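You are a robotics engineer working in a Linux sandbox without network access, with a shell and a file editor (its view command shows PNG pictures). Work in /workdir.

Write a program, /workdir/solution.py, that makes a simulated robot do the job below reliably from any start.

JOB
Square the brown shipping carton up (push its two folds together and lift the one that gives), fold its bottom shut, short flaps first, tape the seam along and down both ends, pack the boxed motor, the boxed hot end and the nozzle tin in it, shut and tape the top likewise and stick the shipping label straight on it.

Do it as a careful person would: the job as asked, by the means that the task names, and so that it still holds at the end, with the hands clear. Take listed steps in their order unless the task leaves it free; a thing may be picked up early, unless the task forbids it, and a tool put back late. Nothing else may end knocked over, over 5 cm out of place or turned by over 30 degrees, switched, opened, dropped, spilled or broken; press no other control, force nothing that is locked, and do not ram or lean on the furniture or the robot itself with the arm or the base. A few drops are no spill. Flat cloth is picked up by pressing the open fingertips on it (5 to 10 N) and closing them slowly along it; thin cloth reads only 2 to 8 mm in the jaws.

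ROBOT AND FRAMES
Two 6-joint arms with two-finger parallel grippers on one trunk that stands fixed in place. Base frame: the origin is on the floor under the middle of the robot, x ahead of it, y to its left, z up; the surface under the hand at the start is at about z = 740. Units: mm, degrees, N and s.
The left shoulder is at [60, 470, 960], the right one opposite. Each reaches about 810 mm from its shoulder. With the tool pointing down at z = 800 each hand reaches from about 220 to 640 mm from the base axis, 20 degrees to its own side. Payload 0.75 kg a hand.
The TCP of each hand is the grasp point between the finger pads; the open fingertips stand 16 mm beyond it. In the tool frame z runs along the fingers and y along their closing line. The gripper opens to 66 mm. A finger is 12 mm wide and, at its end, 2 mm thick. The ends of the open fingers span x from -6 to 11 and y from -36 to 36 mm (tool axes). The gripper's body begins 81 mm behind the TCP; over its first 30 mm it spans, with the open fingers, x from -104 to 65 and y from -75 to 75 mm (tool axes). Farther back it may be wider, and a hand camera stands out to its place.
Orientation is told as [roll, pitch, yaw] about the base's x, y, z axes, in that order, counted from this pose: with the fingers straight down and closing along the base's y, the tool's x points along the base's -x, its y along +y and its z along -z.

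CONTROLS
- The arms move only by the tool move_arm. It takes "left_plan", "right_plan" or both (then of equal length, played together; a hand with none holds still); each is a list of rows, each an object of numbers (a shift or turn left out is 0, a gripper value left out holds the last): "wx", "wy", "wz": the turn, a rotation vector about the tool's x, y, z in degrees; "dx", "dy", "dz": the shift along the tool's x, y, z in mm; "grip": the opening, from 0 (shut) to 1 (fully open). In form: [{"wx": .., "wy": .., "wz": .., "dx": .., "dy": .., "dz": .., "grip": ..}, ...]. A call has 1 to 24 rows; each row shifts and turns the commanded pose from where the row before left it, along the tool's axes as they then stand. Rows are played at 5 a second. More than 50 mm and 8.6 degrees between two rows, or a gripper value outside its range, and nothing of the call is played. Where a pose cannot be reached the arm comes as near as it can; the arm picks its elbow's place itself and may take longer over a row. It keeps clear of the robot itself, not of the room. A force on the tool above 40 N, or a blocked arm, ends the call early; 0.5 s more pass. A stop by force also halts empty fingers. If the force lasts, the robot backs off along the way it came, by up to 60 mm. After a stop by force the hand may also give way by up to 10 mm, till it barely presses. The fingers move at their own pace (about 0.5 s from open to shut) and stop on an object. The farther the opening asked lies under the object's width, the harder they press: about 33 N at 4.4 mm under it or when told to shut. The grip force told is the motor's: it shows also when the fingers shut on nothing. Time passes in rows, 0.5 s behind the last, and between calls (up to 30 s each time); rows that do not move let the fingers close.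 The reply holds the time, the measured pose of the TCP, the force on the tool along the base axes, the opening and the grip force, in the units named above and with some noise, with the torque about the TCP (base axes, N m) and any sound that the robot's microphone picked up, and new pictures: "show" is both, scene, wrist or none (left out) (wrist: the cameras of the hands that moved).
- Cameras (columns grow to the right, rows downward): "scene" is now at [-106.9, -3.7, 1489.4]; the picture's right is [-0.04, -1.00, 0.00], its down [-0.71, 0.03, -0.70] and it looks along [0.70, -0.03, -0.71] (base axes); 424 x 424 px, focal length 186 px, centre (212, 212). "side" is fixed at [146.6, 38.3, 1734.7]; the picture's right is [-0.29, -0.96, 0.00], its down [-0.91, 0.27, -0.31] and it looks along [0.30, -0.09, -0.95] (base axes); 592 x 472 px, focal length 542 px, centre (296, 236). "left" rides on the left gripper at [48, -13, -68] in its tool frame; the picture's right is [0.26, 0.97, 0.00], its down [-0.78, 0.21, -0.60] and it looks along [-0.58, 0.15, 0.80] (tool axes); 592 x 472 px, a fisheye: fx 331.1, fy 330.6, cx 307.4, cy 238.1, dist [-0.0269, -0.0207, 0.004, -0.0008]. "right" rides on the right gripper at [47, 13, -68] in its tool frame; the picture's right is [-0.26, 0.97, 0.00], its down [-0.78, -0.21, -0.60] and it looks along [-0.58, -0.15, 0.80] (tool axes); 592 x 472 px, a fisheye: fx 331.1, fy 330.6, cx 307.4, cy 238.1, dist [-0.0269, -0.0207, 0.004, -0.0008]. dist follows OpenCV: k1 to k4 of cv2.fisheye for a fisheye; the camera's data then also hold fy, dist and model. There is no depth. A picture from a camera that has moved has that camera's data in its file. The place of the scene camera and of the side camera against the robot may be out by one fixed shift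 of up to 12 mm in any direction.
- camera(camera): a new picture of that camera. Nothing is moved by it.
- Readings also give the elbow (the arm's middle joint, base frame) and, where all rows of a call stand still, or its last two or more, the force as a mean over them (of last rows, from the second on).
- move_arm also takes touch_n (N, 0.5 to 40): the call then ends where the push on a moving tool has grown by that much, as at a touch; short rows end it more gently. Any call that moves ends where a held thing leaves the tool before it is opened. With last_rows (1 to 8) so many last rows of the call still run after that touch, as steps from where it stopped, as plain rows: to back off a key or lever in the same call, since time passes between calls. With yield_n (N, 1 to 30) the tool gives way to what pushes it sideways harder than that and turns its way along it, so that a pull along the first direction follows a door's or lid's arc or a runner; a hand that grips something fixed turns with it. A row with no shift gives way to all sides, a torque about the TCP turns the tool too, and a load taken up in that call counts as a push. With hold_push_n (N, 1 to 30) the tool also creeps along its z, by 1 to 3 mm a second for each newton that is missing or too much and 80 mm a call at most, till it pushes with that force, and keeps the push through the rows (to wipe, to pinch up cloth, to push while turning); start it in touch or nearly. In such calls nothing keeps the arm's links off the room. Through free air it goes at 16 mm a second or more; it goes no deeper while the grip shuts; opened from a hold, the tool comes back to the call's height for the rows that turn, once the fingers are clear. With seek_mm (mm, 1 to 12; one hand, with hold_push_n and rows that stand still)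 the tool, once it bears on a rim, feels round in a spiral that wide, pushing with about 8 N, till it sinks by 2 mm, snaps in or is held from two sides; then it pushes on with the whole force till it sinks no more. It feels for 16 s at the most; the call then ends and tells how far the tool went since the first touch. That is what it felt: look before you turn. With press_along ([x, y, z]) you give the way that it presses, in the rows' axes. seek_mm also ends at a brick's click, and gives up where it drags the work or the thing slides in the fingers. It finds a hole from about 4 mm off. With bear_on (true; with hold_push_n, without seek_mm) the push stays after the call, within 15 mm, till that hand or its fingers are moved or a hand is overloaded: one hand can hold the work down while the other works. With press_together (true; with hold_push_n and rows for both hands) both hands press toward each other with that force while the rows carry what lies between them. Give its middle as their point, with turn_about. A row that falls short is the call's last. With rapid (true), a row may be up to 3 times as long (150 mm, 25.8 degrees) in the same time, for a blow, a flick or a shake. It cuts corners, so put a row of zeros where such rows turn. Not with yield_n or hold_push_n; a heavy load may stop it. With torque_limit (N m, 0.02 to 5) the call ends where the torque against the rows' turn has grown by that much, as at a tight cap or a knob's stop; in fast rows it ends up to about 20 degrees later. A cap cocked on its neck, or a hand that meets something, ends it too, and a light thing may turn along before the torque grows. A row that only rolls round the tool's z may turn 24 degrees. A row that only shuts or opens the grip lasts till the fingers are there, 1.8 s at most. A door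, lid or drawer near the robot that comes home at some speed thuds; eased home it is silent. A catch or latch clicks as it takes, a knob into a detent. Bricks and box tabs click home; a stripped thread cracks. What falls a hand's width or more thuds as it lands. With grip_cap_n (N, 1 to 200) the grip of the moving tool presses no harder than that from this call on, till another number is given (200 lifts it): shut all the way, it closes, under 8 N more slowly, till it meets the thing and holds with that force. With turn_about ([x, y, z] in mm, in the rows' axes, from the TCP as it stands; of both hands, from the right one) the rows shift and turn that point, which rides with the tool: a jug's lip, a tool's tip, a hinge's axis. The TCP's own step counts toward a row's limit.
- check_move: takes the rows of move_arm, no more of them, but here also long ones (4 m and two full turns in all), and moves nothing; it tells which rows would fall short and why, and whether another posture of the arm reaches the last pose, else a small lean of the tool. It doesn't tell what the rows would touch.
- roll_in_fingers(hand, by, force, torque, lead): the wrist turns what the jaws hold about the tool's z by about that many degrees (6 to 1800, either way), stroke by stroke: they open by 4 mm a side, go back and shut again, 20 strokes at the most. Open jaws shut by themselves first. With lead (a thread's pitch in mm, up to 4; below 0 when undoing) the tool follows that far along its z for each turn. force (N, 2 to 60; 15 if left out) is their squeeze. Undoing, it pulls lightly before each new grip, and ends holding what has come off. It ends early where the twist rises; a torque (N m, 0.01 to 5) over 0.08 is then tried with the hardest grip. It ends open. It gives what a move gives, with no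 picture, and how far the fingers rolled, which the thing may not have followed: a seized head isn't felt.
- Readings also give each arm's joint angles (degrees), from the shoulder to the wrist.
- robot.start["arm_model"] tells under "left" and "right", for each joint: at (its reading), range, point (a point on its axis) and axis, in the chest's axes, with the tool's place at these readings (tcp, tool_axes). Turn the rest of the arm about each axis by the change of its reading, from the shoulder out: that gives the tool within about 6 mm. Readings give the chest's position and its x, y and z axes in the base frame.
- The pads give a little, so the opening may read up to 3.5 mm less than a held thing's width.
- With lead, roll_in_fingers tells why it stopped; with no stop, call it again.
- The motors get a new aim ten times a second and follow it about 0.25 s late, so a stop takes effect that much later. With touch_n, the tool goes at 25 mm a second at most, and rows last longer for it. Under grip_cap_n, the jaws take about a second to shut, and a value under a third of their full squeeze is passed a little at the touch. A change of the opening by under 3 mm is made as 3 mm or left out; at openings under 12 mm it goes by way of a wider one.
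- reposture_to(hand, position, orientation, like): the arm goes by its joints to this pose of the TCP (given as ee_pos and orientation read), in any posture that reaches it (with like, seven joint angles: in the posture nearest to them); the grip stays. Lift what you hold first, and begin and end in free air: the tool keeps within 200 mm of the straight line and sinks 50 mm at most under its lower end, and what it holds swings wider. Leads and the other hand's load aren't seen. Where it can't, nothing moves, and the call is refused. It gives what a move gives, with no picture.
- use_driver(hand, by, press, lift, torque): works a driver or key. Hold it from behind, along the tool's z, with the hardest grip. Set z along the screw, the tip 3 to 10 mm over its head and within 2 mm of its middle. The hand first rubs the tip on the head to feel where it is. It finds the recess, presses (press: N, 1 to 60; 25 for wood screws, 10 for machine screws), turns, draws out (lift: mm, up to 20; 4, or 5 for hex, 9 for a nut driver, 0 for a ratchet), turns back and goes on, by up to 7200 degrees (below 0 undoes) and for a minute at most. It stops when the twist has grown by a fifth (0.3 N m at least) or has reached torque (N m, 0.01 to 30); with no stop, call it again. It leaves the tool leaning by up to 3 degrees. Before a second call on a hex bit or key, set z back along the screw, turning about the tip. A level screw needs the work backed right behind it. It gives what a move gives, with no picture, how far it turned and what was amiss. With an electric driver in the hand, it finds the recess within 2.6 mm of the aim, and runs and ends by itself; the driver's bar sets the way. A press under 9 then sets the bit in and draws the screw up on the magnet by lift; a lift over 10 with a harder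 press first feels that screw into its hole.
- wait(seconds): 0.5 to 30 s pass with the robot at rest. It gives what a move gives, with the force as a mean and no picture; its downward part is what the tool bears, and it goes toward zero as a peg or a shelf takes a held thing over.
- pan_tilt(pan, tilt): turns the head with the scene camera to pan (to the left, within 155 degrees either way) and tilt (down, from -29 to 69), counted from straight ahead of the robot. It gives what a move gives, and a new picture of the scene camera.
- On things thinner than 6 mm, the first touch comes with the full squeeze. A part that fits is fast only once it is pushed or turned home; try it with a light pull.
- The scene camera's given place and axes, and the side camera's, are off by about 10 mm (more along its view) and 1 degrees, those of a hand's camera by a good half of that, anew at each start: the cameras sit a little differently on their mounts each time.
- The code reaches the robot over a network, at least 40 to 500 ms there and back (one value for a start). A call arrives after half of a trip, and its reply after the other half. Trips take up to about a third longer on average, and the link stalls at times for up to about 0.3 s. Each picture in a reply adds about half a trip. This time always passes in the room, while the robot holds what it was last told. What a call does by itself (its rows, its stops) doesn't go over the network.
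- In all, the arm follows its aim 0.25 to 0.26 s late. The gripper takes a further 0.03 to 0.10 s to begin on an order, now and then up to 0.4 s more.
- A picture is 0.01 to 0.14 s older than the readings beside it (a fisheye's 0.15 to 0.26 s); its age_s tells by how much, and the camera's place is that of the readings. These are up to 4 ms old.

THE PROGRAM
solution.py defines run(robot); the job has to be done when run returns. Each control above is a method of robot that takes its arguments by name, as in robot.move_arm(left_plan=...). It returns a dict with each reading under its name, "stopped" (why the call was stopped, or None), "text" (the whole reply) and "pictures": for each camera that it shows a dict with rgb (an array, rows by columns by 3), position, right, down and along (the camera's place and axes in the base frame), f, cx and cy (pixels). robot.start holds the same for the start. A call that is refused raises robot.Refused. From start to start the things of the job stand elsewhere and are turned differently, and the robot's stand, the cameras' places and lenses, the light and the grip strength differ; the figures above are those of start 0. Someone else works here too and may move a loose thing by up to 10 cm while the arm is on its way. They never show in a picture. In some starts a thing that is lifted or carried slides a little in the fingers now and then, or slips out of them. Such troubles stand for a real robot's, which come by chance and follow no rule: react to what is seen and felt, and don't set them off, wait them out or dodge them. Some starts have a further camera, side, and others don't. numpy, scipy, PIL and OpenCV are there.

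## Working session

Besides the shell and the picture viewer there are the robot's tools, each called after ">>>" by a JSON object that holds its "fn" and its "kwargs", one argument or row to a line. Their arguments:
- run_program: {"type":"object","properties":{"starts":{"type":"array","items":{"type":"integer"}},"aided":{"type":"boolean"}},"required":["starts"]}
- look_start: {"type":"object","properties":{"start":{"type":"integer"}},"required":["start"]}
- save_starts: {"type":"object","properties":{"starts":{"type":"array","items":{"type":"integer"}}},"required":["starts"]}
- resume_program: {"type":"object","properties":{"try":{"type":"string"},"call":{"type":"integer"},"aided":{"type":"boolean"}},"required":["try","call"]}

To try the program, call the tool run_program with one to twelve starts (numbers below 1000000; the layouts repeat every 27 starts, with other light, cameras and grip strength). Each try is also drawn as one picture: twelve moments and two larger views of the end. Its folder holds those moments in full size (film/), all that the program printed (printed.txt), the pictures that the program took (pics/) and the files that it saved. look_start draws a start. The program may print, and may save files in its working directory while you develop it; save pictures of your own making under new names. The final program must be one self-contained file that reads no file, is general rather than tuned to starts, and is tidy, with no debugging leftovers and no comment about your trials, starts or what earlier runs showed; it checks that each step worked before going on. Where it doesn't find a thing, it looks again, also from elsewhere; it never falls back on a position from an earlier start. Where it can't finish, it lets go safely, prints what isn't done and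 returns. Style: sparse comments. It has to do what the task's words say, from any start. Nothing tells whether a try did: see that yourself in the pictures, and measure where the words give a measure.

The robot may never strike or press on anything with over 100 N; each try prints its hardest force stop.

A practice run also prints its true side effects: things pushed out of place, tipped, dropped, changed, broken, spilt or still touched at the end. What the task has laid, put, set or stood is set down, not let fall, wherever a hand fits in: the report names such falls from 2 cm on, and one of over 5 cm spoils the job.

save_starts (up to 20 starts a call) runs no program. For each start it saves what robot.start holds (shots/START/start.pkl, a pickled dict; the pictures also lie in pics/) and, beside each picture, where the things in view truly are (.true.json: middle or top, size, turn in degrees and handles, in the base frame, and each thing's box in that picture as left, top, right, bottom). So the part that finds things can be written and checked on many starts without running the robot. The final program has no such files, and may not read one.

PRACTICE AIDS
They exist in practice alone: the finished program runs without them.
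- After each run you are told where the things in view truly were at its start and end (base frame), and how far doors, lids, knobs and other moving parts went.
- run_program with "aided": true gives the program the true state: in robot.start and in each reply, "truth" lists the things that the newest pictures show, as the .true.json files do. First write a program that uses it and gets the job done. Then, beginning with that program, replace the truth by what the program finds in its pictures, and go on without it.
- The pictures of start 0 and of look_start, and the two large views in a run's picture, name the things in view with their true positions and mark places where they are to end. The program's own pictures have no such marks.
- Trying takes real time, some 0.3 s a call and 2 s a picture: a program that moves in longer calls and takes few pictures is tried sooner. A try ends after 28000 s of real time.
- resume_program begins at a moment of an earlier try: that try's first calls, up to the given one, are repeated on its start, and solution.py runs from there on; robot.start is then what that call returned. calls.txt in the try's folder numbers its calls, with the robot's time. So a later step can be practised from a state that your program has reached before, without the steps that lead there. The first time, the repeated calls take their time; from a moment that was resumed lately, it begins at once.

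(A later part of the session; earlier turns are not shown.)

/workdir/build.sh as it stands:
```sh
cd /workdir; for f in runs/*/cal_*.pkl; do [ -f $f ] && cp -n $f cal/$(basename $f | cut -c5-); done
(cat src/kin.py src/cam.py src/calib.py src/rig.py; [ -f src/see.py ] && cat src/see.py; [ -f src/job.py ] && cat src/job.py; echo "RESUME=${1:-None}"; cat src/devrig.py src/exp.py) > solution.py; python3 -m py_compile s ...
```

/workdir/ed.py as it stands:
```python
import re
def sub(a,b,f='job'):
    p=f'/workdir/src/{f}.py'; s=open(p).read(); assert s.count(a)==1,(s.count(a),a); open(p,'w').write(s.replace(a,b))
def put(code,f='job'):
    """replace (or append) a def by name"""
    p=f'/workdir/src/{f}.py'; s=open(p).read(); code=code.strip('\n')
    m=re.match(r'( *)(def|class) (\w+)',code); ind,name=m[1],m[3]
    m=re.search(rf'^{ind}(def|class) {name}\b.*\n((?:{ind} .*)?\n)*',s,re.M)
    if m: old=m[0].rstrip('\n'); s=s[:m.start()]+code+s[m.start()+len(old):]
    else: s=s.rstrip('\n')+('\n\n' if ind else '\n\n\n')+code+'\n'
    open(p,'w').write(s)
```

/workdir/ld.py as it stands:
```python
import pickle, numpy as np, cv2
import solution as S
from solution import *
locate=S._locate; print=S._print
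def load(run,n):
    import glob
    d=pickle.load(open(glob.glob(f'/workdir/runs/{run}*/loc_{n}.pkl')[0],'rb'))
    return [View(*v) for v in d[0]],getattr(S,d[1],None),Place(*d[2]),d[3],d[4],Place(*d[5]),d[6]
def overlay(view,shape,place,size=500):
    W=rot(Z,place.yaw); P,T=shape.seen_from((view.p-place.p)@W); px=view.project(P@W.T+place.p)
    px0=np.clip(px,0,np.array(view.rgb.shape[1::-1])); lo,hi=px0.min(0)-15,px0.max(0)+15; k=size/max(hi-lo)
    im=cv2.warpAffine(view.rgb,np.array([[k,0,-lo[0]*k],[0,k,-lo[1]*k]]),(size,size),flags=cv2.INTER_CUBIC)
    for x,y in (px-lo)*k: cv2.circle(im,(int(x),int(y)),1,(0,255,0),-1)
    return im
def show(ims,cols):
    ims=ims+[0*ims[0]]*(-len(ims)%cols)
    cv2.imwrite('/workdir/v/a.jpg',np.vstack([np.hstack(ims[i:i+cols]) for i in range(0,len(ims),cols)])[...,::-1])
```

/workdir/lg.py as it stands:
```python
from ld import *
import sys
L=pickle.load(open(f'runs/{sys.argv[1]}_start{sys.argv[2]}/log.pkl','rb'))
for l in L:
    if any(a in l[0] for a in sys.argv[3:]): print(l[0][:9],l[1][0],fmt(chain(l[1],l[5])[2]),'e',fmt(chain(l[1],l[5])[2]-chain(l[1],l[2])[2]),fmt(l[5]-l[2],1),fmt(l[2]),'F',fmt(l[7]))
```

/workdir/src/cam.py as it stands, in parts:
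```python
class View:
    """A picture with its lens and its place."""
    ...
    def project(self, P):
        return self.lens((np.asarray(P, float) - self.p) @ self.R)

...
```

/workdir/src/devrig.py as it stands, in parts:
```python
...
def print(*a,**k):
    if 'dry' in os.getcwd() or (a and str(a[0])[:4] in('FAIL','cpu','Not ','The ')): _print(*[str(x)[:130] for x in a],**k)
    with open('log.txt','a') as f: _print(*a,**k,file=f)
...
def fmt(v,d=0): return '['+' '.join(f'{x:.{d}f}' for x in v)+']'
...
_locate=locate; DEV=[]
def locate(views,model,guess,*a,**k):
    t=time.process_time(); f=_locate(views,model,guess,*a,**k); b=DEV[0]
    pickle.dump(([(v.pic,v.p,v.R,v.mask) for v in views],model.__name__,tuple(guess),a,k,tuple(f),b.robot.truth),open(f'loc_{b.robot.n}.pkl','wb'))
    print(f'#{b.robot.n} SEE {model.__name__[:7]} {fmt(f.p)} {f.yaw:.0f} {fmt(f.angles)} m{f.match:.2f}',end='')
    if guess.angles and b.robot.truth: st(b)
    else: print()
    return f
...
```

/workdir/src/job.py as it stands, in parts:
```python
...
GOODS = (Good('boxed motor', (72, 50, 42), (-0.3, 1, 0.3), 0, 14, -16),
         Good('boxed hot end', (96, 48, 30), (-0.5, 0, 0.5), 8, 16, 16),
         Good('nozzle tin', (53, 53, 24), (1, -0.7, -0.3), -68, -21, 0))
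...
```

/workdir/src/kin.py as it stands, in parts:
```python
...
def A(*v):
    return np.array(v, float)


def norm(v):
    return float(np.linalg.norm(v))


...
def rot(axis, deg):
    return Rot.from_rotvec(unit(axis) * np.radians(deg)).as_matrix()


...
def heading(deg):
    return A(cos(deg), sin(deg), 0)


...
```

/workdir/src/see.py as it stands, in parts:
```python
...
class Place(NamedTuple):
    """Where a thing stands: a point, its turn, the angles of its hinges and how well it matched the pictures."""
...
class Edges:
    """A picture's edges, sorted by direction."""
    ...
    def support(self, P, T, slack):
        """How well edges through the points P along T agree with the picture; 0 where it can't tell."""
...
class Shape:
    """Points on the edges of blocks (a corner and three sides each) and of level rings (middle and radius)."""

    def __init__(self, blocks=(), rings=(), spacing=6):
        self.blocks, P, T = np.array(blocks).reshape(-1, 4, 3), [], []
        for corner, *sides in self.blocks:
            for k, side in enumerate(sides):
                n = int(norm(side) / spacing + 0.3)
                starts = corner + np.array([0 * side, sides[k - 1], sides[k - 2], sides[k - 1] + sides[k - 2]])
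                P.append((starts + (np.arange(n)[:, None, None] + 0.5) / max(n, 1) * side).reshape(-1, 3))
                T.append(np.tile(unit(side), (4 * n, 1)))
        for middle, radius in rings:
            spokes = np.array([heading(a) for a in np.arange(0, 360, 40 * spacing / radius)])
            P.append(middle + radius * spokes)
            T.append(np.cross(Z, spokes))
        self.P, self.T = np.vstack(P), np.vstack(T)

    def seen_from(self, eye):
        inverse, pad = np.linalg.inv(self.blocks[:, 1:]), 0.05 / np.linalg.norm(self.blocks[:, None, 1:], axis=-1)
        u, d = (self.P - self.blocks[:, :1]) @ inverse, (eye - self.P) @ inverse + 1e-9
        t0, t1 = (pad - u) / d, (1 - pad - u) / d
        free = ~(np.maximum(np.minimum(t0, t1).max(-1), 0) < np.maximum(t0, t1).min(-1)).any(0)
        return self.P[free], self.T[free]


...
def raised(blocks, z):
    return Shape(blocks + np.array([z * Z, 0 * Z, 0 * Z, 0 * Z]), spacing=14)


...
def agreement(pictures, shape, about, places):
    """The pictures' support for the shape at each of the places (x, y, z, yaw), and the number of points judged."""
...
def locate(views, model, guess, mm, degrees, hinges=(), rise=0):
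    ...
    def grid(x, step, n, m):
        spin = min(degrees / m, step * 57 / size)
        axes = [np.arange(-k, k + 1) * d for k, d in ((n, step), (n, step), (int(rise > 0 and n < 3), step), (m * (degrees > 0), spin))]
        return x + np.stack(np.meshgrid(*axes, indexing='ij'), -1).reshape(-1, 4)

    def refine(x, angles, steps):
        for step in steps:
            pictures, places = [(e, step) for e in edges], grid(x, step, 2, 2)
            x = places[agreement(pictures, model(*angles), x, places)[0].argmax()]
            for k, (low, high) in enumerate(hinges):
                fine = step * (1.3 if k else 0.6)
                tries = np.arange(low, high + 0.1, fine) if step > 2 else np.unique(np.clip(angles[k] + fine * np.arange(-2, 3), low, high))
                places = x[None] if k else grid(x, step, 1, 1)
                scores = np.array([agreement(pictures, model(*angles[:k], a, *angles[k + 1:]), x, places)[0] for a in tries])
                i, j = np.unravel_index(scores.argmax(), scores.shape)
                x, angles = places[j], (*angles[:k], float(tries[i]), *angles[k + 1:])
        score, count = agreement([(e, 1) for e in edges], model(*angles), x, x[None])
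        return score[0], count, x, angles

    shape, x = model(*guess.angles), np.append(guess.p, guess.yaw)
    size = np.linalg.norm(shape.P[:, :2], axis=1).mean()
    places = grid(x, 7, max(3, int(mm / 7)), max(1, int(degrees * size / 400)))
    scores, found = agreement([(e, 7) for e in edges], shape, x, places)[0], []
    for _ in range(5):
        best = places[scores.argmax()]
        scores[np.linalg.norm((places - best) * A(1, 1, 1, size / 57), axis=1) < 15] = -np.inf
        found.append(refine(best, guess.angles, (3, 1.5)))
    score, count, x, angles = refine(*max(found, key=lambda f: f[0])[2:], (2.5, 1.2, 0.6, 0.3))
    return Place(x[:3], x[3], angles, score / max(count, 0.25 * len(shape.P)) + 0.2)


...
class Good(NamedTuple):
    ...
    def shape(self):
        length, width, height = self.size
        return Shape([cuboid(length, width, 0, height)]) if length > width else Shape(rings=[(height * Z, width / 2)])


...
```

```bash
cd /workdir; grep -v 'rip' runs/096_start1/log.txt | cut -c1-140 | awk 'NR>3' | awk '!/^ T/ || !s[$3$4$5$6]++'; echo;  sed -n '/MARK flat/,$p' runs/096_start2/log.txt | cut -c1-140
```

```text
MARK flat 17
  resync 51 right
#54 SEE upside_ [379 0 740] -93 [47 0 0 0 0] m0.31 T  bb=-8 a=46 c[373 -2 866] l-93/-0 hz-1.00
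MARK stood 54
  resync 63 right
#66 SEE upside_ [392 13 740] -91 [83 0 0 0 0] m0.27 T  bb=-5 ft=2 a=84 c[388 13 866] l-91/0 hz-1.00
MARK square 66
  resync 81 right
#84 SEE upside_ [386 14 740] -94 [87 -2 94 -7 92] m0.34 T  bb=-5 lb=94 rb=95 a=87 c[383 14 866] l-94/0 hz-1.00
 T 85 bb=-5 lb=94 rb=95 a=87 c[383 14 866] l-94/0 hz-1.00
 T 90 bb=-5 fb=-2 lb=96 rb=102 a=88 c[379 14 867] l-94/-0 hz-1.00
 T 92 bb=-5 fb=-2 lb=97 rb=102 a=88 c[379 14 867] l-94/-0 hz-1.00
 T 94 bb=-5 fb=-2 lb=98 rb=103 a=88 c[379 14 867] l-94/-0 hz-1.00
 T 97 bb=72 fb=-2 lb=98 rb=103 a=88 c[380 13 867] l-95/0 hz-1.00
 T 99 bb=72 lb=92 rb=89 a=88 c[380 13 867] l-95/0 hz-1.00
 T 101 bb=72 lb=91 rb=89 a=88 c[380 14 867] l-95/0 hz-1.00
 T 106 bb=72 fb=72 lb=90 rb=89 a=88 c[385 15 866] l-94/0 hz-1.00
 T 107 bb=43 fb=43 lb=88 rb=88 a=88 c[384 14 866] l-94/0 hz-1.00
 T 108 bb=42 fb=38 lb=88 rb=88 a=88 c[384 14 866] l-94/0 hz-1.00
 T 109 bb=42 fb=37 lb=88 rb=88 a=88 c[383 10 866] l-93/0 hz-1.00
#114 SEE upside_ [387 12 740] -93 [87 38 87 42 88] m0.42 T  bb=42 fb=37 lb=88 rb=88 a=88 c[383 10 866] l-93/0 hz-1.00
#123 SEE upside_ [400 -38 740] -45 [88 37 88 42 86] m0.42 T  bb=42 fb=37 lb=88 rb=88 a=87 c[397 -39 866] l-45/-0 hz-1.00
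#131 SEE upside_ [399 -37 740] -43 [88 47 88 48 87] m0.40 T  bb=48 bt=2 fb=47 lb=89 rb=89 a=87 c[396 -37 866] l-42/-0 hz-1.00
#140 SEE upside_ [395 -40 740] -36 [88 46 88 49 87] m0.34 T  bb=48 fb=47 lb=89 rb=89 a=87 c[390 -41 866] l-36/-0 hz-1.00
MARK shut 140
#143 SEE gun_sha [389 -331 740] 14 [] m0.59
#150 SEE gun_sha [387 -331 742] 14 [] m0.81
#153 SEE gun_sha [389 -325 740] 14 [] m0.67
#161 SEE held_gu [-15 13 0] 4 [] m0.35
  TEXT 182 heard: snap
#196 SEE upside_ [394 -42 740] -36 [87 90 90 90 90] m0.31 T  bb=90 fb=90 ft=2 lb=90 rb=90 a=87 c[389 -44 866] l-36/-0 hz-1.00
MARK taped 196
#205 SEE upside_ [396 14 740] -82 [87 62 89 93 81] m0.37 T  bb=90 fb=90 lb=90 rb=90 a=87 c[393 13 866] l-83/0 hz-1.00
#214 SEE upside_ [396 13 740] -88 [87 56 89 94 83] m0.36 T  bb=90 fb=90 lb=90 rb=90 a=87 c[392 12 866] l-88/-0 hz-1.00
  TEXT 221 the right wrist leant on something, up to 11 N
#226 SEE on_side [477 25 740] -95 [92] m0.44 T  fb=90 lb=90 a=87 c[474 25 818] l-95/-0 hz-0.00
MARK lying 226
#241 SEE upright [394 14 740] -89 [92 -1 -0 -3 -1] m0.35 T  bb=90 lb=90 rb=90 a=87 c[390 13 792] l-89/0 hz1.00
MARK upright 241
#248 SEE upright [390 16 740] -87 [92 -28 -1 -29 -1] m0.40 T  bb=90 bt=-28 ft=-29 lb=90 rb=90 a=87 c[387 15 792] l-87/-0 hz1.00
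#251 SEE shape [516 315 754] -83 [] m0.58
#254 SEE shape [515 315 749] -83 [] m0.80
#257 SEE shape [514 314 754] -83 [] m0.91
#270 SEE upright [389 15 740] -87 [93 -28 -0 -30 -3] m0.40 T  bb=90 bt=-28 ft=-29 lb=90 rb=90 a=87 c[385 14 792] l-87/0 hz1.00
 T  bb=90 bt=-28 ft=-29 lb=90 rb=90 a=87 c[385 14 792] l-87/0 hz1.00 |  motor [347 14 767] y-87.0 t3
#273 SEE shape [424 313 754] -92 [] m0.74
#279 SEE shape [421 275 753] -93 [] m0.38
#283 SEE shape [420 256 753] -92 [] m0.33
#288 SEE shape [419 241 754] -91 [] m0.34
#290 SEE shape [433 201 757] -93 [] m0.25
FAIL Trouble('a thing was no longer where it had been seen') ['exp:1332', 'pack:1128', 'seize:766', 'look_closely:759']
MARK end 290
cpu 97

MARK flat 18
  resync 53 right
#56 SEE upside_ [381 0 740] -91 [44 0 0 0 0] m0.34 T  bb=-8 a=44 c[369 -1 866] l-92/-0 hz-1.00
MARK stood 56
  resync 65 right
#68 SEE upside_ [392 18 740] -90 [83 0 0 0 0] m0.31 T  bb=-5 a=84 c[379 16 866] l-91/-0 hz-1.00
MARK square 68
  resync 81 left
  resync 82 right
#85 SEE upside_ [388 19 740] -93 [87 -3 8 -5 95] m0.33 T  bb=-5 lb=94 rb=96 a=87 c[375 17 866] l-93/0 hz-1.00
  resync 99 left
  resync 100 right
#103 SEE upside_ [386 19 740] -95 [87 -3 6 -4 100] m0.33 T  bb=-5 lb=99 rb=100 a=87 c[373 17 866] l-95/0 hz-1.00
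  resync 116 right
#119 SEE upside_ [382 23 740] -96 [87 -3 1 -4 101] m0.33 T  bb=-5 lb=100 rb=101 a=87 c[369 22 866] l-97/-0 hz-1.00
FAIL Trouble('fold short flaps did not work') ['exp:1327', 'fold_shut:977', 'repeat:752']
MARK end 119
cpu 37
```

```bash
cd /workdir && cat > /tmp/t.py <<'E'
from ld import *
ims=[]
v,m,g,a,k,f,T=load('096_start2',85)
ims+=[overlay(x,m(*f.angles),f,400) for x in v]
v,m,g,a,k,f,T=load('096_start1',279)
print(g,a,k)
ims+=[overlay(v[0],GOODS[1].shape(),g,400),overlay(v[0],GOODS[1].shape(),f,400),cv2.resize(v[0].rgb,(400,400))]
show(ims,3)
E
./py /tmp/t.py
```

```text
Place(p=array([424. , 313.1, 754. ]), yaw=np.float64(-92.17981294092202), angles=(), match=np.float64(0.740272309029437)) (42, 12) {'rise': 1}
```

View /workdir/v/a.jpg

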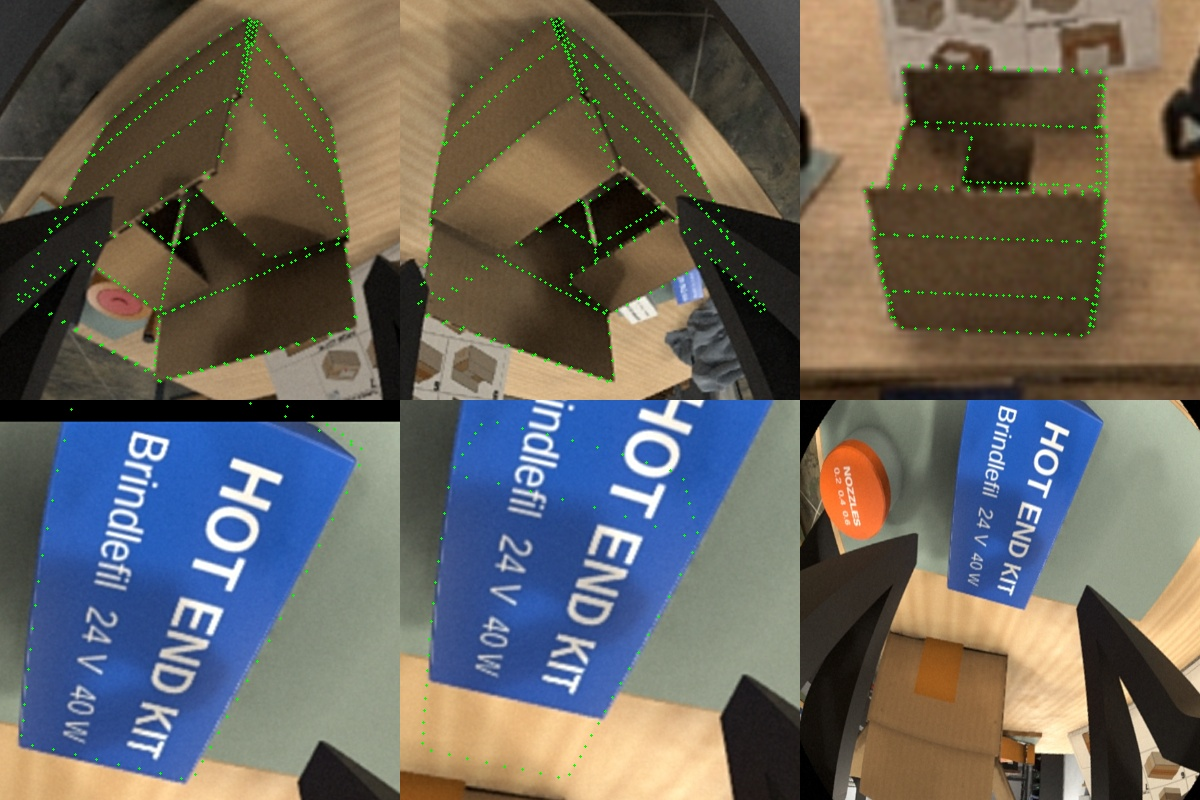

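```bash
cd /workdir && cat > reg.py <<'E'
from ld import *
import glob,sys,multiprocessing as mp
cv2.setNumThreads(1)
def one(fn):
    d=pickle.load(open(fn,'rb')); v=[View(*x) for x in d[0]]; g=Place(*d[2]); old=Place(*d[5]); T={t['name']:t for t in d[6]}
    if d[1] in('upright','upside_down') and sys.argv[1]=='c':
        if len(d[3][2])<5 or not T: return
        names=['front bottom','right bottom','back bottom','left bottom'] if d[1]!='upright' else ['back top','right top','front top','left top']
        tr=A(*[T.get(f'brown shipping carton {n} flap',{}).get('now',np.nan) for n in names])
        f=locate(v,getattr(S,d[1]),g,*d[3],**d[4])
        return fn[5:],np.nanmax(np.abs(A(*old.angles[1:])-tr)),np.nanmax(np.abs(A(*f.angles[1:])-tr)),fmt(tr),fmt(f.angles),fmt(f.p-old.p),round(f.match,2)
    if d[1]=='shape' and sys.argv[1]=='g':
        c=[(norm(A(*T[x.name]['centre'])[:2]-g.p[:2]),x) for x in GOODS if x.name in T]
        if not c: return
        e,x=min(c,key=lambda a:a[0]); p=A(*T[x.name]['centre'])
        if e>50: return
        if d[4].get('rise'): g=g._replace(p=A(*p[:2],754)+38*heading(hash(fn)%360))
        f=locate(v,x.shape,g,*d[3],**d[4])
        return fn[5:],norm((old.p-p)[:2]),norm((f.p-p)[:2]),x.name,round(f.match,2)
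if __name__=='__main__':
    fs=sorted(f for f in glob.glob('runs/*/loc_*.pkl') if f[5:8]>=sys.argv[2])
    t=time.time(); R=[r for r in mp.Pool(2).map(one,fs,1) if r]
    for r in R:
        if r[2]>7: print(r[0],round(r[1]),round(r[2]),*r[3:])
    print(len(R),'old bad',sum(r[1]>7 for r in R),'new bad',sum(r[2]>7 for r in R),'median',np.median([r[2] for r in R]),'match',np.percentile([r[-1] for r in R if r[2]<=7],[0,10,50]),round(time.time()-t))
E
cat > /tmp/e.py <<'E'
from ed import *
sub('''    places = grid(x, 7, max(3, int(mm / 7)), max(1, int(degrees * size / 400)))
    scores, found = agreement([(e, 7) for e in edges], shape, x, places)[0], []
''','''    coarse = np.clip(norm(views[0].p - guess.p) / 50, 2.5, 7)
    places = grid(x, coarse, max(3, int(mm / coarse)), max(1, int(degrees * size / 57 / coarse)))
    scores, found = agreement([(e, coarse) for e in edges], shape, x, places)[0], []
''','see')
sub('''    return Shape(blocks + np.array([z * Z, 0 * Z, 0 * Z, 0 * Z]), spacing=14)''','''    """The flaps' sides are left out, as they lie too close together to tell apart."""
    return Shape(blocks + np.array([z * Z, 0 * Z, 0 * Z, 0 * Z]), spacing=14, shortest=80)''','see')
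sub("rings=(), spacing=6)","rings=(), spacing=6, shortest=0)",'see')
sub("n = int(norm(side) / spacing + 0.3)","n = int(norm(side) / spacing + 0.3) * (norm(side) > shortest)",'see')
E
./py /tmp/e.py; sh build.sh; export OMP_NUM_THREADS=1; ./py reg.py g 085; ./py reg.py c 091
```

```text
085_start0/loc_238.pkl 8 8 nozzle tin 0.84
085_start0/loc_247.pkl 14 14 nozzle tin 0.48
085_start0/loc_260.pkl 10 10 boxed hot end 0.6
085_start0/loc_269.pkl 9 9 boxed hot end 0.55
086_start0/loc_238.pkl 12 12 boxed motor 0.59
086_start0/loc_244.pkl 10 10 boxed motor 0.59
086_start0/loc_247.pkl 10 10 boxed motor 0.6
086_start0/loc_263.pkl 10 10 boxed hot end 0.58
086_start0/loc_273.pkl 10 10 boxed hot end 0.51
086_start0/loc_276.pkl 8 8 boxed hot end 0.59
086_start0/loc_293.pkl 9 9 nozzle tin 0.84
086_start0/loc_298.pkl 16 17 nozzle tin 0.47
086_start0/loc_301.pkl 14 14 nozzle tin 0.52
086_start0/loc_304.pkl 13 19 nozzle tin 0.56
087_start0/loc_238.pkl 12 12 boxed motor 0.59
087_start0/loc_244.pkl 11 11 boxed motor 0.58
087_start0/loc_247.pkl 11 11 boxed motor 0.57
087_start0/loc_266.pkl 10 10 boxed hot end 0.57
087_start0/loc_275.pkl 12 12 boxed hot end 0.52
087_start0/loc_278.pkl 8 9 boxed hot end 0.59
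088_start0/loc_238.pkl 12 12 boxed motor 0.61
088_start0/loc_243.pkl 9 9 boxed motor 0.83
088_start0/loc_246.pkl 10 55 boxed motor 0.28
088_start0/loc_263.pkl 10 10 boxed hot end 0.56
088_start0/loc_272.pkl 10 9 boxed hot end 0.83
088_start0/loc_275.pkl 9 9 boxed hot end 0.88
088_start0/loc_292.pkl 9 9 nozzle tin 0.81
088_start0/loc_297.pkl 9 9 nozzle tin 0.8
088_start0/loc_300.pkl 9 9 nozzle tin 0.84
089_start0/loc_238.pkl 12 12 boxed motor 0.59
089_start0/loc_244.pkl 10 10 boxed motor 0.78
089_start0/loc_247.pkl 9 9 boxed motor 0.86
089_start0/loc_262.pkl 9 9 boxed hot end 0.55
089_start0/loc_273.pkl 11 11 boxed hot end 0.85
089_start0/loc_276.pkl 10 9 boxed hot end 0.89
089_start0/loc_290.pkl 9 9 nozzle tin 0.86
089_start0/loc_294.pkl 8 7 nozzle tin 0.79
089_start0/loc_297.pkl 8 9 nozzle tin 0.91
092_start0/loc_245.pkl 13 13 boxed motor 0.54
092_start0/loc_251.pkl 9 9 boxed motor 0.75
092_start0/loc_254.pkl 9 9 boxed motor 0.86
092_start0/loc_271.pkl 10 10 boxed hot end 0.6
092_start0/loc_282.pkl 9 9 boxed hot end 0.89
092_start0/loc_305.pkl 9 9 nozzle tin 0.88
092_start0/loc_311.pkl 8 8 nozzle tin 0.79
092_start0/loc_314.pkl 8 8 nozzle tin 0.85
56 old bad 48 new bad 46 median 9.30723143277405 match [0.58 0.59 0.81] 10
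093_start5/loc_174.pkl 21 21 [53 89 53 89] [87 52 88 53 110] [-0 1 0] 0.44
093_start5/loc_203.pkl 97 95 [1 0 1 -1] [100 96 14 94 -17] [-3 24 0] 0.24
093_start5/loc_207.pkl 85 110 [1 0 1 -1] [89 87 110 57 109] [-152 78 0] 0.29
093_start5/loc_211.pkl 109 110 [1 0 1 -1] [88 92 2 91 109] [-0 136 0] 0.26
093_start6/loc_187.pkl 30 44 [90 90 90 90] [88 46 92 96 104] [0 -0 0] 0.44
093_start6/loc_196.pkl 23 60 [90 90 90 90] [88 30 96 101 107] [0 0 0] 0.46
095_start1/loc_101.pkl 1 46 [-1 88 35 83] [87 -1 88 -11 83] [-0 0 0] 0.34
096_start1/loc_114.pkl 1 125 [37 88 42 88] [87 37 -37 8 86] [0 -1 0] 0.36
096_start1/loc_205.pkl 29 48 [90 90 90 90] [88 43 94 99 104] [0 0 0] 0.42
096_start1/loc_214.pkl 35 57 [90 90 90 90] [87 33 94 100 106] [0 -0 0] 0.41
096_start1/loc_84.pkl 1 8 [-2 95 -5 94] [88 3 94 -13 92] [-6 0 0] 0.29
096_start2/loc_103.pkl 94 94 [-1 100 -5 99] [87 -3 6 -4 99] [-0 -0 0] 0.3
096_start2/loc_119.pkl 100 99 [-1 101 -5 100] [87 -3 2 -4 100] [-0 -0 0] 0.31
096_start2/loc_85.pkl 88 90 [-1 96 -5 94] [87 -3 6 -4 95] [0 -0 0] 0.31
50 old bad 11 new bad 14 median 2.4150000000000036 match [0.31 0.32 0.38] 166
```

```bash
cd /workdir && cat > /tmp/e.py <<'E'
from ed import *
sub('''    """The flaps' sides are left out, as they lie too close together to tell apart."""
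''','','see'); sub(", shortest=80","",'see'); sub(", shortest=0","",'see'); sub(" * (norm(side) > shortest)","",'see')
E
./py /tmp/e.py; sh build.sh; cat > /tmp/t.py <<'E'
from ld import *
for run,n,k in (('096_start2',85,2),('096_start1',84,2),('096_start1',205,1)):
    v,m,g,a,kw,f,T=load(run,n); E=[Edges(x) for x in v]; x=np.append(f.p,f.yaw)
    for ang in ((0,6,40,90,94,98) if k==2 else (0,30,45,60,75,90)):
        an=list(f.angles); an[k]=ang; sh=m(*an)
        print(run,ang,*[fmt([agreement([(e,s)],sh,x,x[None])[0][0] for e in E]) for s in (2.5,1.2)],[agreement([(e,1)],sh,x,x[None])[1] for e in E])
E
./py /tmp/t.py
```

```text
096_start2 0 [90 91 50] [64 72 50] [np.int64(372), np.int64(357), np.int64(356)]
096_start2 6 [96 98 59] [71 78 59] [np.int64(372), np.int64(359), np.int64(345)]
096_start2 40 [81 85 45] [59 67 45] [np.int64(359), np.int64(331), np.int64(318)]
096_start2 90 [88 99 52] [65 77 52] [np.int64(354), np.int64(349), np.int64(306)]
096_start2 94 [93 100 52] [71 77 52] [np.int64(353), np.int64(350), np.int64(306)]
096_start2 98 [96 101 52] [74 79 52] [np.int64(351), np.int64(351), np.int64(306)]
096_start1 0 [91 83 66] [62 62 66] [np.int64(381), np.int64(361), np.int64(331)]
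096_start1 6 [93 88 67] [62 66 67] [np.int64(381), np.int64(364), np.int64(315)]
096_start1 40 [91 80 55] [65 62 55] [np.int64(365), np.int64(335), np.int64(305)]
096_start1 90 [93 95 62] [65 72 62] [np.int64(359), np.int64(351), np.int64(297)]
096_start1 94 [99 97 62] [74 77 62] [np.int64(359), np.int64(352), np.int64(297)]
096_start1 98 [96 92 62] [70 70 62] [np.int64(356), np.int64(354), np.int64(296)]
096_start1 0 [69 68 34] [62 57 34] [np.int64(300), np.int64(299), np.int64(263)]
096_start1 30 [70 70 51] [63 61 51] [np.int64(288), np.int64(275), np.int64(240)]
096_start1 45 [72 74 53] [65 62 53] [np.int64(279), np.int64(275), np.int64(242)]
096_start1 60 [73 74 52] [65 62 52] [np.int64(279), np.int64(261), np.int64(237)]
096_start1 75 [77 73 48] [68 61 48] [np.int64(267), np.int64(264), np.int64(249)]
096_start1 90 [76 71 43] [65 58 43] [np.int64(269), np.int64(272), np.int64(261)]
```

```bash
cd /workdir && cat > /tmp/e.py <<'E'
from ed import *
sub('''def locate(views''','''def explained(pictures, shape, x):
    """How much of the pictures' edges the shape accounts for at the place x, counting edges that coincide only once."""
    total, W = 0, rot(Z, x[3])
    for edges, slack in pictures:
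        P, T = shape.seen_from((edges.view.p - x[:3]) @ W)
        P, T = P @ W.T + x[:3], T @ W.T
        px, ends = ((edges.view.project(Q) @ (1, 1j)).astype(np.complex64) for Q in (P, P + shape.spacing * T))
        length = np.abs(ends - px) + 1e-3
        way = (ends - px) / length
        offset = (px[:, None] - px) * way.conj()
        alike = (np.abs((way[:, None] * way.conj()).imag) < 0.25) * np.clip(1.4 - np.abs(offset.imag) / 4, 0, 1)
        crowd = (alike * np.maximum(0, 1 - np.abs(offset.real) / length)).sum(1)
        total += edges.support(P, T, slack) @ (length / crowd)
    return total


def locate(views''','see')
sub('''                scores = np.array([agreement(pictures, model(*angles[:k], a, *angles[k + 1:]), x, places)[0] for a in tries])
''','''                shapes = [model(*angles[:k], a, *angles[k + 1:]) for a in tries]
                scores = np.array([[explained(pictures, s, x)] if k else agreement(pictures, s, x, places)[0] for s in shapes])
''','see')
E
./py /tmp/e.py; sh build.sh; rm runs/093_start5/loc_2[01]*.pkl; export OMP_NUM_THREADS=1; ./py reg.py c 091
```

```text
multiprocessing.pool.RemoteTraceback: 
"""
Traceback (most recent call last):
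  File "/workdir/reg.py", line 10, in one
    f=locate(v,getattr(S,d[1]),g,*d[3],**d[4])
  File "/workdir/solution.py", line 659, in locate
    found.append(refine(best, guess.angles, (3, 1.5)))
                 ~~~~~~^^^^^^^^^^^^^^^^^^^^^^^^^^^^^^
  File "/workdir/solution.py", line 645, in refine
    scores = np.array([[explained(pictures, s, x)] if k else agreement(pictures, s, x, places)[0] for s in shapes])
                        ~~~~~~~~~^^^^^^^^^^^^^^^^
  File "/workdir/solution.py", line 617, in explained
    px, ends = ((edges.view.project(Q) @ (1, 1j)).astype(np.complex64) for Q in (P, P + shape.spacing * T))
                                                                                        ^^^^^^^^^^^^^
AttributeError: 'Shape' object has no attribute 'spacing'
"""

The above exception was the direct cause of the following exception:

Traceback (most recent call last):
  File "/workdir/reg.py", line 22, in <module>
    t=time.time(); R=[r for r in mp.Pool(2).map(one,fs,1) if r]
                                 ~~~~~~~~~~~~~~^^^^^^^^^^
AttributeError: 'Shape' object has no attribute 'spacing'
```

```bash
cd /workdir && cat > /tmp/e.py <<'E'
from ed import *
sub("self.P, self.T = np.vstack(P), np.vstack(T)","self.P, self.T, self.spacing = np.vstack(P), np.vstack(T), spacing",'see')
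E
./py /tmp/e.py; sh build.sh; export OMP_NUM_THREADS=1; ./py reg.py c 091 2>&1 | tail -20
```

```text
093_start6/loc_187.pkl 30 37 [90 90 90 90] [88 54 87 85 101] [0 -0 0] 0.41
093_start6/loc_196.pkl 23 19 [90 90 90 90] [88 80 99 71 101] [-0 0 0] 0.36
096_start1/loc_205.pkl 29 39 [90 90 90 90] [87 51 104 87 101] [0 0 0] 0.39
096_start1/loc_214.pkl 35 20 [90 90 90 90] [87 104 101 71 110] [0 -0 0] 0.33
47 old bad 8 new bad 4 median 1.879999999999999 match [0.33 0.33 0.39] 227
```

>>> {"fn": "run_program", "kwargs": {
  "starts": [5,8],
  "aided": true
}}

```text
start 5: the program ran to its end; ended at 1198 s after 505 calls; force stops 0; side effects: none; picture: runs/097_start5/film.png
truly, at the start (base frame, mm): boxed motor middle [531.0, 355.0, 775.0], turned -70.0 degrees; brown shipping carton inside top [424.0, 67.0, 818.0], turned -102.0 degrees; boxed hot end middle [442.0, 332.0, 769.0], turned -79.0 degrees; nozzle tin middle [356.0, 305.0, 766.0], turned -75.0 degrees; shipping label middle [424.0, -455.0, 829.0], turned -88.0 degrees; brown shipping carton back bottom flap middle [349.0, -71.0, 751.0], turned to 0.0 degrees (shut 90.0, open 0.0); brown shipping carton back wall middle [436.0, -89.0, 751.0], turned to 178.0 degrees (shut 90.0, open 0.0); brown shipping carton front bottom flap middle [380.0, 76.0, 742.0], turned to 0.0 degrees (shut 90.0, open 0.0); brown shipping carton left bottom flap middle [391.0, 110.0, 748.0], turned to 0.0 degrees (shut 90.0, open 0.0); brown shipping carton back top flap middle [523.0, -107.0, 751.0], turned to 0.0 degrees (shut 90.0, open 0.0); brown shipping carton left wall middle [474.0, 92.0, 748.0], turned to 2.0 degrees (shut 90.0, open 0.0); order board middle [444.0, 332.0, 747.0], turned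 -75.0 degrees; brown shipping carton front top flap middle [554.0, 40.0, 742.0], turned to 0.0 degrees (shut 90.0, open 0.0); brown shipping carton left top flap middle [558.0, 75.0, 748.0], turned to 0.0 degrees (shut 90.0, open 0.0); red tape gun middle [480.0, -303.0, 783.0], turned 4.0 degrees; packing tool board middle [486.0, -384.0, 747.0], turned -88.0 degrees
truly, at the end (base frame, mm): brown shipping carton middle [442.0, 26.0, 792.0], turned -40.0 degrees; boxed motor middle [368.0, -64.0, 766.0], turned -40.0 degrees; boxed hot end middle [425.0, -8.0, 762.0], turned -38.0 degrees; nozzle tin middle [344.0, 6.0, 759.0], turned -34.0 degrees; shipping label middle [373.0, -54.0, 845.0], turned -130.0 degrees; brown shipping carton left top flap middle [339.0, 14.0, 839.0], turned to 90.0 degrees (shut 90.0, open 0.0); brown shipping carton front top flap middle [417.0, -3.0, 843.0], turned to 90.3 degrees (shut 90.0, open 0.0); brown shipping carton back top flap middle [373.0, -67.0, 843.0], turned to 90.3 degrees (shut 90.0, open 0.0); brown shipping carton left wall middle [309.0, 37.0, 792.0], turned to 87.4 degrees (shut 90.0, open 0.0); brown shipping carton right top flap middle [450.0, -83.0, 839.0], turned to 90.0 degrees (shut 90.0, open 0.0); brown shipping carton back wall middle [348.0, -96.0, 792.0], turned to 92.6 degrees (shut 90.0, open 0.0); brown shipping carton left bottom flap middle [339.0, 14.0, 745.0], turned to 89.7 degrees (shut 90.0, open 0.0); brown shipping carton front bottom flap middle [417.0, -3.0, 742.0], turned to 90.0 degrees (shut 90.0, open 0.0); brown shipping carton back bottom flap middle [373.0, -67.0, 742.0], turned to 90.0 degrees (shut 90.0, open 0.0); label feeder middle [450.0, -453.0, 791.0], turned -88.0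 degrees; brown shipping carton right wall middle [481.0, -107.0, 792.0], turned to 87.4 degrees (shut 90.0, open 0.0)
truly, parts that move: brown shipping carton back bottom flap turns from 90 (shut) to 0 (open) degrees: 0 at the start, -23.6 to 90.4 on the way, 90 at the end; brown shipping carton back wall turns from 90 (shut) to 0 (open) degrees: 178 at the start, 45 to 178 on the way, 92.6 at the end; brown shipping carton front bottom flap turns from 90 (shut) to 0 (open) degrees: 0 at the start, -2.6 to 90.4 on the way, 90 at the end; brown shipping carton left bottom flap turns from 90 (shut) to 0 (open) degrees: 0 at the start, -0.3 to 155.3 on the way, 89.7 at the end; brown shipping carton back top flap turns from 90 (shut) to 0 (open) degrees: 0 at the start, -58.3 to 90.4 on the way, 90.3 at the end; brown shipping carton left wall turns from 90 (shut) to 0 (open) degrees: 2 at the start, 2 to 135 on the way, 87.4 at the end; brown shipping carton front top flap turns from 90 (shut) to 0 (open) degrees: 0 at the start, -60.4 to 90.3 on the way, 90.3 at the end; brown shipping carton left top flap turns from 90 (shut) to 0 (open) degrees: 0 at the start, -1.2 to 152 on the way, 90 at the end
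cpu 190

start 8: the program ran to its end; ended at 328 s after 158 calls; force stops 0; side effects: ct gun is still touched; picture: runs/097_start8/film.png
truly, at the start (base frame, mm): brown shipping carton middle [424.0, 63.0, 742.0], turned -89.0 degrees; boxed motor middle [571.0, 329.0, 775.0], turned -93.0 degrees; brown shipping carton inside top [379.0, 62.0, 818.0], turned -89.0 degrees; boxed hot end middle [480.0, 343.0, 769.0], turned -102.0 degrees; nozzle tin middle [390.0, 352.0, 766.0], turned -98.0 degrees; shipping label middle [432.0, -454.0, 829.0], turned -81.0 degrees; brown shipping carton back bottom flap middle [337.0, -89.0, 751.0], turned to 0.0 degrees (shut 90.0, open 0.0); brown shipping carton back wall middle [426.0, -87.0, 751.0], turned to 178.0 degrees (shut 90.0, open 0.0); brown shipping carton front bottom flap middle [335.0, 61.0, 742.0], turned to 0.0 degrees (shut 90.0, open 0.0); brown shipping carton left bottom flap middle [338.0, 96.0, 748.0], turned to 0.0 degrees (shut 90.0, open 0.0); brown shipping carton back top flap middle [515.0, -86.0, 751.0], turned to 0.0 degrees (shut 90.0, open 0.0); brown shipping carton left wall middle [423.0, 98.0, 748.0], turned to 2.0 degrees (shut 90.0, open 0.0); brown shipping carton front top flap middle [513.0, 64.0, 742.0], turned to 0.0 degrees (shut 90.0, open 0.0); brown shipping carton left top flap middle [508.0, 99.0, 748.0], turned to 0.0 degrees (shut 90.0, open 0.0); red tape gun middle [471.0, -297.0, 783.0], turned 11.0 degrees; order board middle [482.0, 342.0, 747.0], turned -98.0 degrees
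truly, at the end (base frame, mm): brown shipping carton middle [350.0, -104.0, 866.0], turned -36.0 degrees; boxed motor middle [571.0, 329.0, 775.0], turned -93.0 degrees; boxed hot end middle [480.0, 343.0, 769.0], turned -102.0 degrees; nozzle tin middle [390.0, 352.0, 766.0], turned -98.0 degrees; shipping label middle [432.0, -454.0, 829.0], turned -81.0 degrees; red tape gun middle [472.0, -294.0, 783.0], turned 10.0 degrees; packing tool board middle [486.0, -377.0, 747.0], turned -81.0 degrees; label feeder middle [458.0, -450.0, 791.0], turned -81.0 degrees; brown shipping carton right top flap middle [489.0, -110.0, 782.0], turned to -0.3 degrees (shut 90.0, open 0.0); brown shipping carton left bottom flap middle [338.0, -2.0, 914.0], turned to 88.6 degrees (shut 90.0, open 0.0); brown shipping carton front top flap middle [350.0, -104.0, 778.0], turned to -0.4 degrees (shut 90.0, open 0.0); brown shipping carton right wall middle [488.0, -110.0, 866.0], turned to 87.4 degrees (shut 90.0, open 0.0); brown shipping carton back bottom flap middle [429.0, -7.0, 943.0], turned to 48.2 degrees (shut 90.0, open 0.0); brown shipping carton left wall middle [308.0, 22.0, 866.0], turned to 87.4 degrees (shut 90.0, open 0.0); brown shipping carton front bottom flap middle [366.0, -82.0, 943.0], turned to 46.4 degrees (shut 90.0, open 0.0); brown shipping carton right bottom flap middle [459.0, -86.0, 914.0], turned to 88.7 degrees (shut 90.0, open 0.0)
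truly, parts that move: brown shipping carton back bottom flap turns from 90 (shut) to 0 (open) degrees: 0 at the start, -25.6 to 90.3 on the way, 48.2 at the end; brown shipping carton back wall turns from 90 (shut) to 0 (open) degrees: 178 at the start, 45 to 178 on the way, 92.6 at the end; brown shipping carton front bottom flap turns from 90 (shut) to 0 (open) degrees: 0 at the start, -3.1 to 90.3 on the way, 46.4 at the end; brown shipping carton left bottom flap turns from 90 (shut) to 0 (open) degrees: 0 at the start, -0.2 to 155.4 on the way, 88.6 at the end; brown shipping carton back top flap turns from 90 (shut) to 0 (open) degrees: 0 at the start, -0.2 to 4.2 on the way, 1 at the end; brown shipping carton left wall turns from 90 (shut) to 0 (open) degrees: 2 at the start, 2 to 135 on the way, 87.4 at the end; brown shipping carton front top flap turns from 90 (shut) to 0 (open) degrees: 0 at the start, -2.5 to 1.8 on the way, -0.4 at the end; brown shipping carton left top flap turns from 90 (shut) to 0 (open) degrees: 0 at the start, -1.2 to 0 on the way, -1.1 at the end
FAIL Trouble('a thing was not gripped well') ['exp:1346', 'tape_seam:1204', 'take_gun:1010', 'seize:790']
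cpu 64
```

```bash
cd /workdir; sed -n '/MARK packed/,$p' runs/097_start5/log.txt | grep -v 'rip\|^ T\|resync' | cut -c1-140; grep MARK runs/097_start5/log.txt | tr '\n' ' '; echo; tail -8 runs/097_start8/log.txt | cut -c1-120; ./py lg.py 097 8 seize grip | tail -4;  ./py -c "
import pickle;print(pickle.load(open('runs/097_start8/mark_158.pkl','rb'))['reply']['right_gripper_width'])"; ls -la --time-style=full-iso runs/097_start5/ | awk '{print $7,$9}' | grep 'solution\|film.png'; ls runs/097_start5/pics | tail -8
```

```text
MARK packed 338
#353 SEE upright [387 16 740] -89 [92 -27 85 -30 84] m0.50 T  bb=90 bt=-28 ft=-29 lb=90 lt=83 rb=90 rt=84 a=88 c[391 15 792] l-89/-0 hz1.00
#383 SEE upright [390 16 740] -88 [93 36 88 43 89] m0.45 T  bb=90 bt=35 ft=41 lb=90 lt=88 rb=90 rt=88 a=87 c[393 15 792] l-89/0 hz1.00
#392 SEE upright [402 -36 740] -47 [92 36 90 43 90] m0.49 T  bb=90 bt=35 fb=90 ft=41 lb=90 lt=88 rt=88 a=87 c[405 -38 792] l-48/-0 hz1.00
#403 SEE upright [403 -38 740] -47 [93 48 89 49 89] m0.50 T  bb=90 bt=47 fb=90 ft=48 lb=90 lt=89 rt=89 a=87 c[406 -39 792] l-48/-0 hz1.00
#412 SEE upright [395 -41 740] -38 [93 48 90 49 89] m0.47 T  bb=90 bt=47 fb=90 ft=48 lb=90 lt=89 rt=89 a=87 c[398 -42 792] l-39/-0 hz1.00
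MARK shut 412
#415 SEE gun_sha [391 -312 739] 2 [] m0.59
#422 SEE gun_sha [388 -314 739] 2 [] m0.76
#425 SEE gun_sha [394 -310 736] 2 [] m0.49
#433 SEE held_gu [-14 14 -0] 4 [] m0.33
  TEXT 453 heard: snap
#467 SEE upright [396 -41 740] -39 [93 90 90 90 90] m0.40 T  bb=90 bt=90 fb=90 ft=90 lb=90 lt=90 rt=90 a=87 c[399 -42 792] l-39/-0 hz1.00
MARK taped 467
#470 SEE label_s [424 -454 829] 3 [] m0.79
#486 SEE label_s [382 -68 845] -42 [] m0.48
#490 SEE label_s [377 -63 845] -39 [] m0.51
  TEXT 494 right hand out of reach, approached as far as the arm can: row 5 (row 5: the arm would meet the robot's body; short by 6.0 mm and
#505 SEE label_s [369 -53 845] -40 [] m0.69
True
MARK end 505
cpu 190
MARK flat 18 MARK stood 57 MARK square 70 MARK shut 146 MARK taped 201 MARK lying 231 MARK upright 248 MARK packed 338 MARK shut 412 MARK taped 467 MARK end 505 
#148 SEE upside_ [395 -42 740] -36 [88 47 88 47 86] m0.37 T  bb=48 fb=46 lb=89 rb=89 a=87 c[398 -44 866] l-36/0 hz-1.00
MARK shut 148
#151 SEE gun_sha [379 -330 740] 11 [] m0.68
#155 SEE gun_sha [378 -331 736] 12 [] m0.77
#158 SEE gun_sha [369 -288 739] -7 [] m0.75
FAIL Trouble('a thing was not gripped well') ['exp:1346', 'tape_seam:1204', 'take_gun:1010', 'seize:790']
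MARK end 158
cpu 64
seize r [430 -313 893] e [-2 -1 -4] [-0.0 0.3 0.4 -0.7 -0.3 0.3] [28 1 133 -58 13 -110] F [7 5 -2]
seize r [431 -314 819] e [-1 -1 0] [-0.0 -0.2 0.0 1.8 -0.2 -1.4] [28 15 136 -131 15 -35] F [0 0 4]
seize r [430 -313 773] e [-1 -1 -0] [0.0 -0.0 0.3 -0.2 0.2 0.2] [28 24 136 -152 22 -14] F [-10 -4 11]
grip r [432 -316 773] e [2 -4 -0] [-0.6 0.1 0.2 -0.7 0.4 0.7] [28 24 136 -152 22 -14] F [-6 -4 6]
22.0
00:00:00.000000000 film.png
06:33:40.251814967 solution.py
532_left.json
532_left.png
533_scene.json
533_scene.png
547_left.json
547_left.png
548_scene.json
548_scene.png
```

View /workdir/runs/097_start5/film.png

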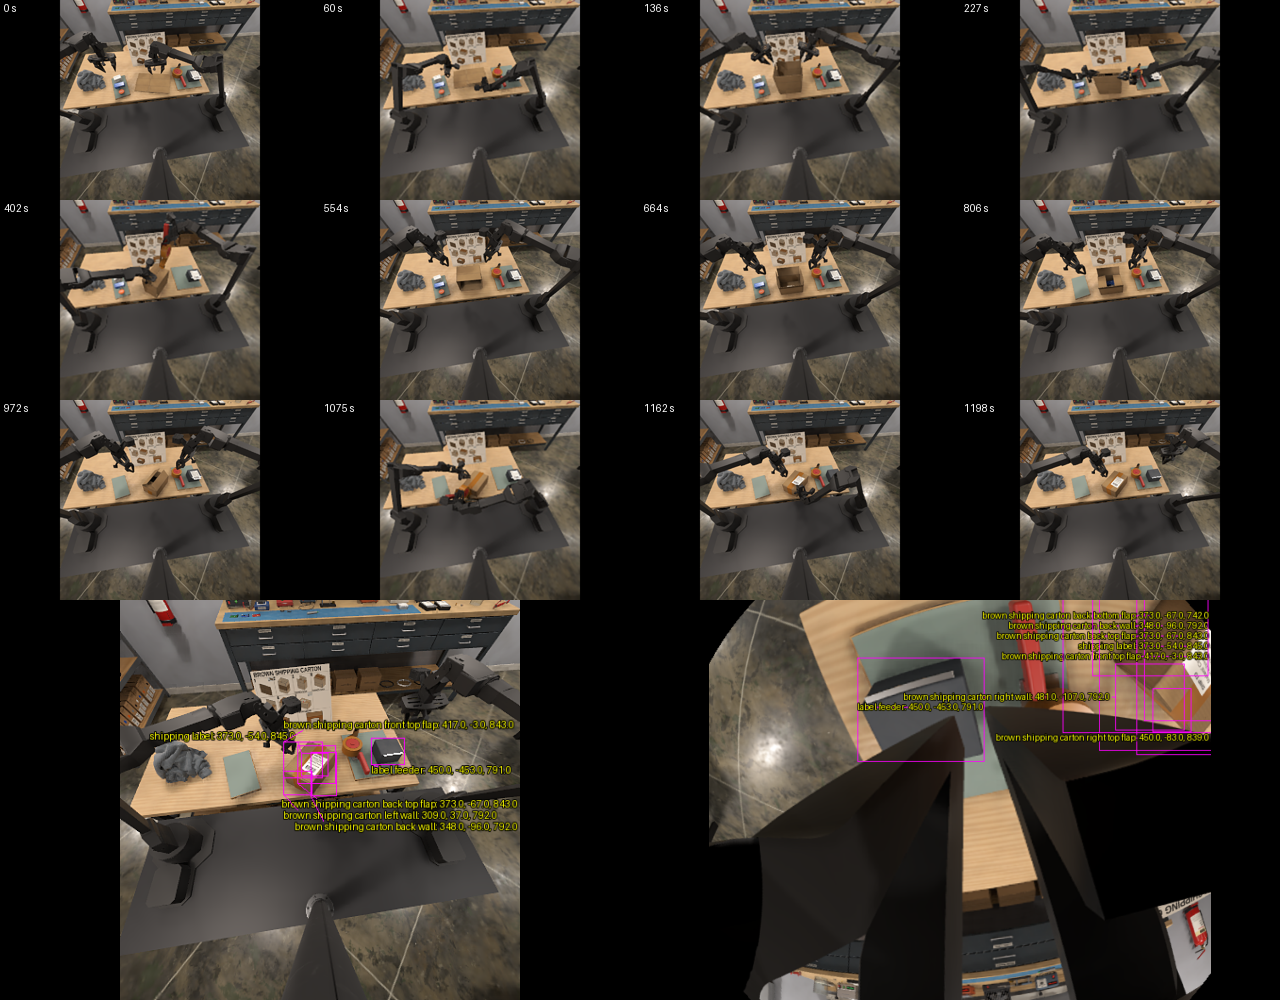

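```bash
cd /workdir && for d in runs/094_start* runs/097_start*; do echo $d $(stat -c %y $d/solution.py | cut -c12-19) $(stat -c %z $d/film.png | cut -c12-19) $(stat -c %y $d/log.txt | cut -c12-19); done; cat > /tmp/t.py <<'E'
from ld import *
ims=[]
v,m,g,a,k,f,T=load('097_start8',158)
ims+=[cv2.resize(v[0].rgb,(400,400))]
def crop(x,p,r=150):
    u,w=x.project(p).astype(int); im=cv2.getRectSubPix(x.rgb,(2*r,2*r),(float(u),float(w))); return cv2.resize(im,(400,400),interpolation=cv2.INTER_CUBIC)
for n in (201,467):
    v,m,g,a,k,f,T=load('097_start5',n); ims+=[crop(x,f.p+(140 if n==201 else 70)*Z) for x in v[:2]]
v,m,g,a,k,f,T=load('097_start5',505); ims+=[crop(v[0],f.p,190)]
show(ims,3)
E
./py /tmp/t.py
```

```text
runs/094_start1 04:24:25 04:26:32 04:26:09
runs/094_start2 04:24:09 04:26:33 04:26:10
runs/094_start5 04:24:08 04:33:08 04:32:34
runs/094_start6 04:24:26 04:26:34 04:26:10
runs/094_start8 04:24:08 04:26:21 04:25:57
runs/094_start9 04:24:09 04:28:57 04:28:31
runs/097_start5 06:33:40 07:05:35 07:05:11
runs/097_start8 06:33:39 06:42:51 06:42:08
```

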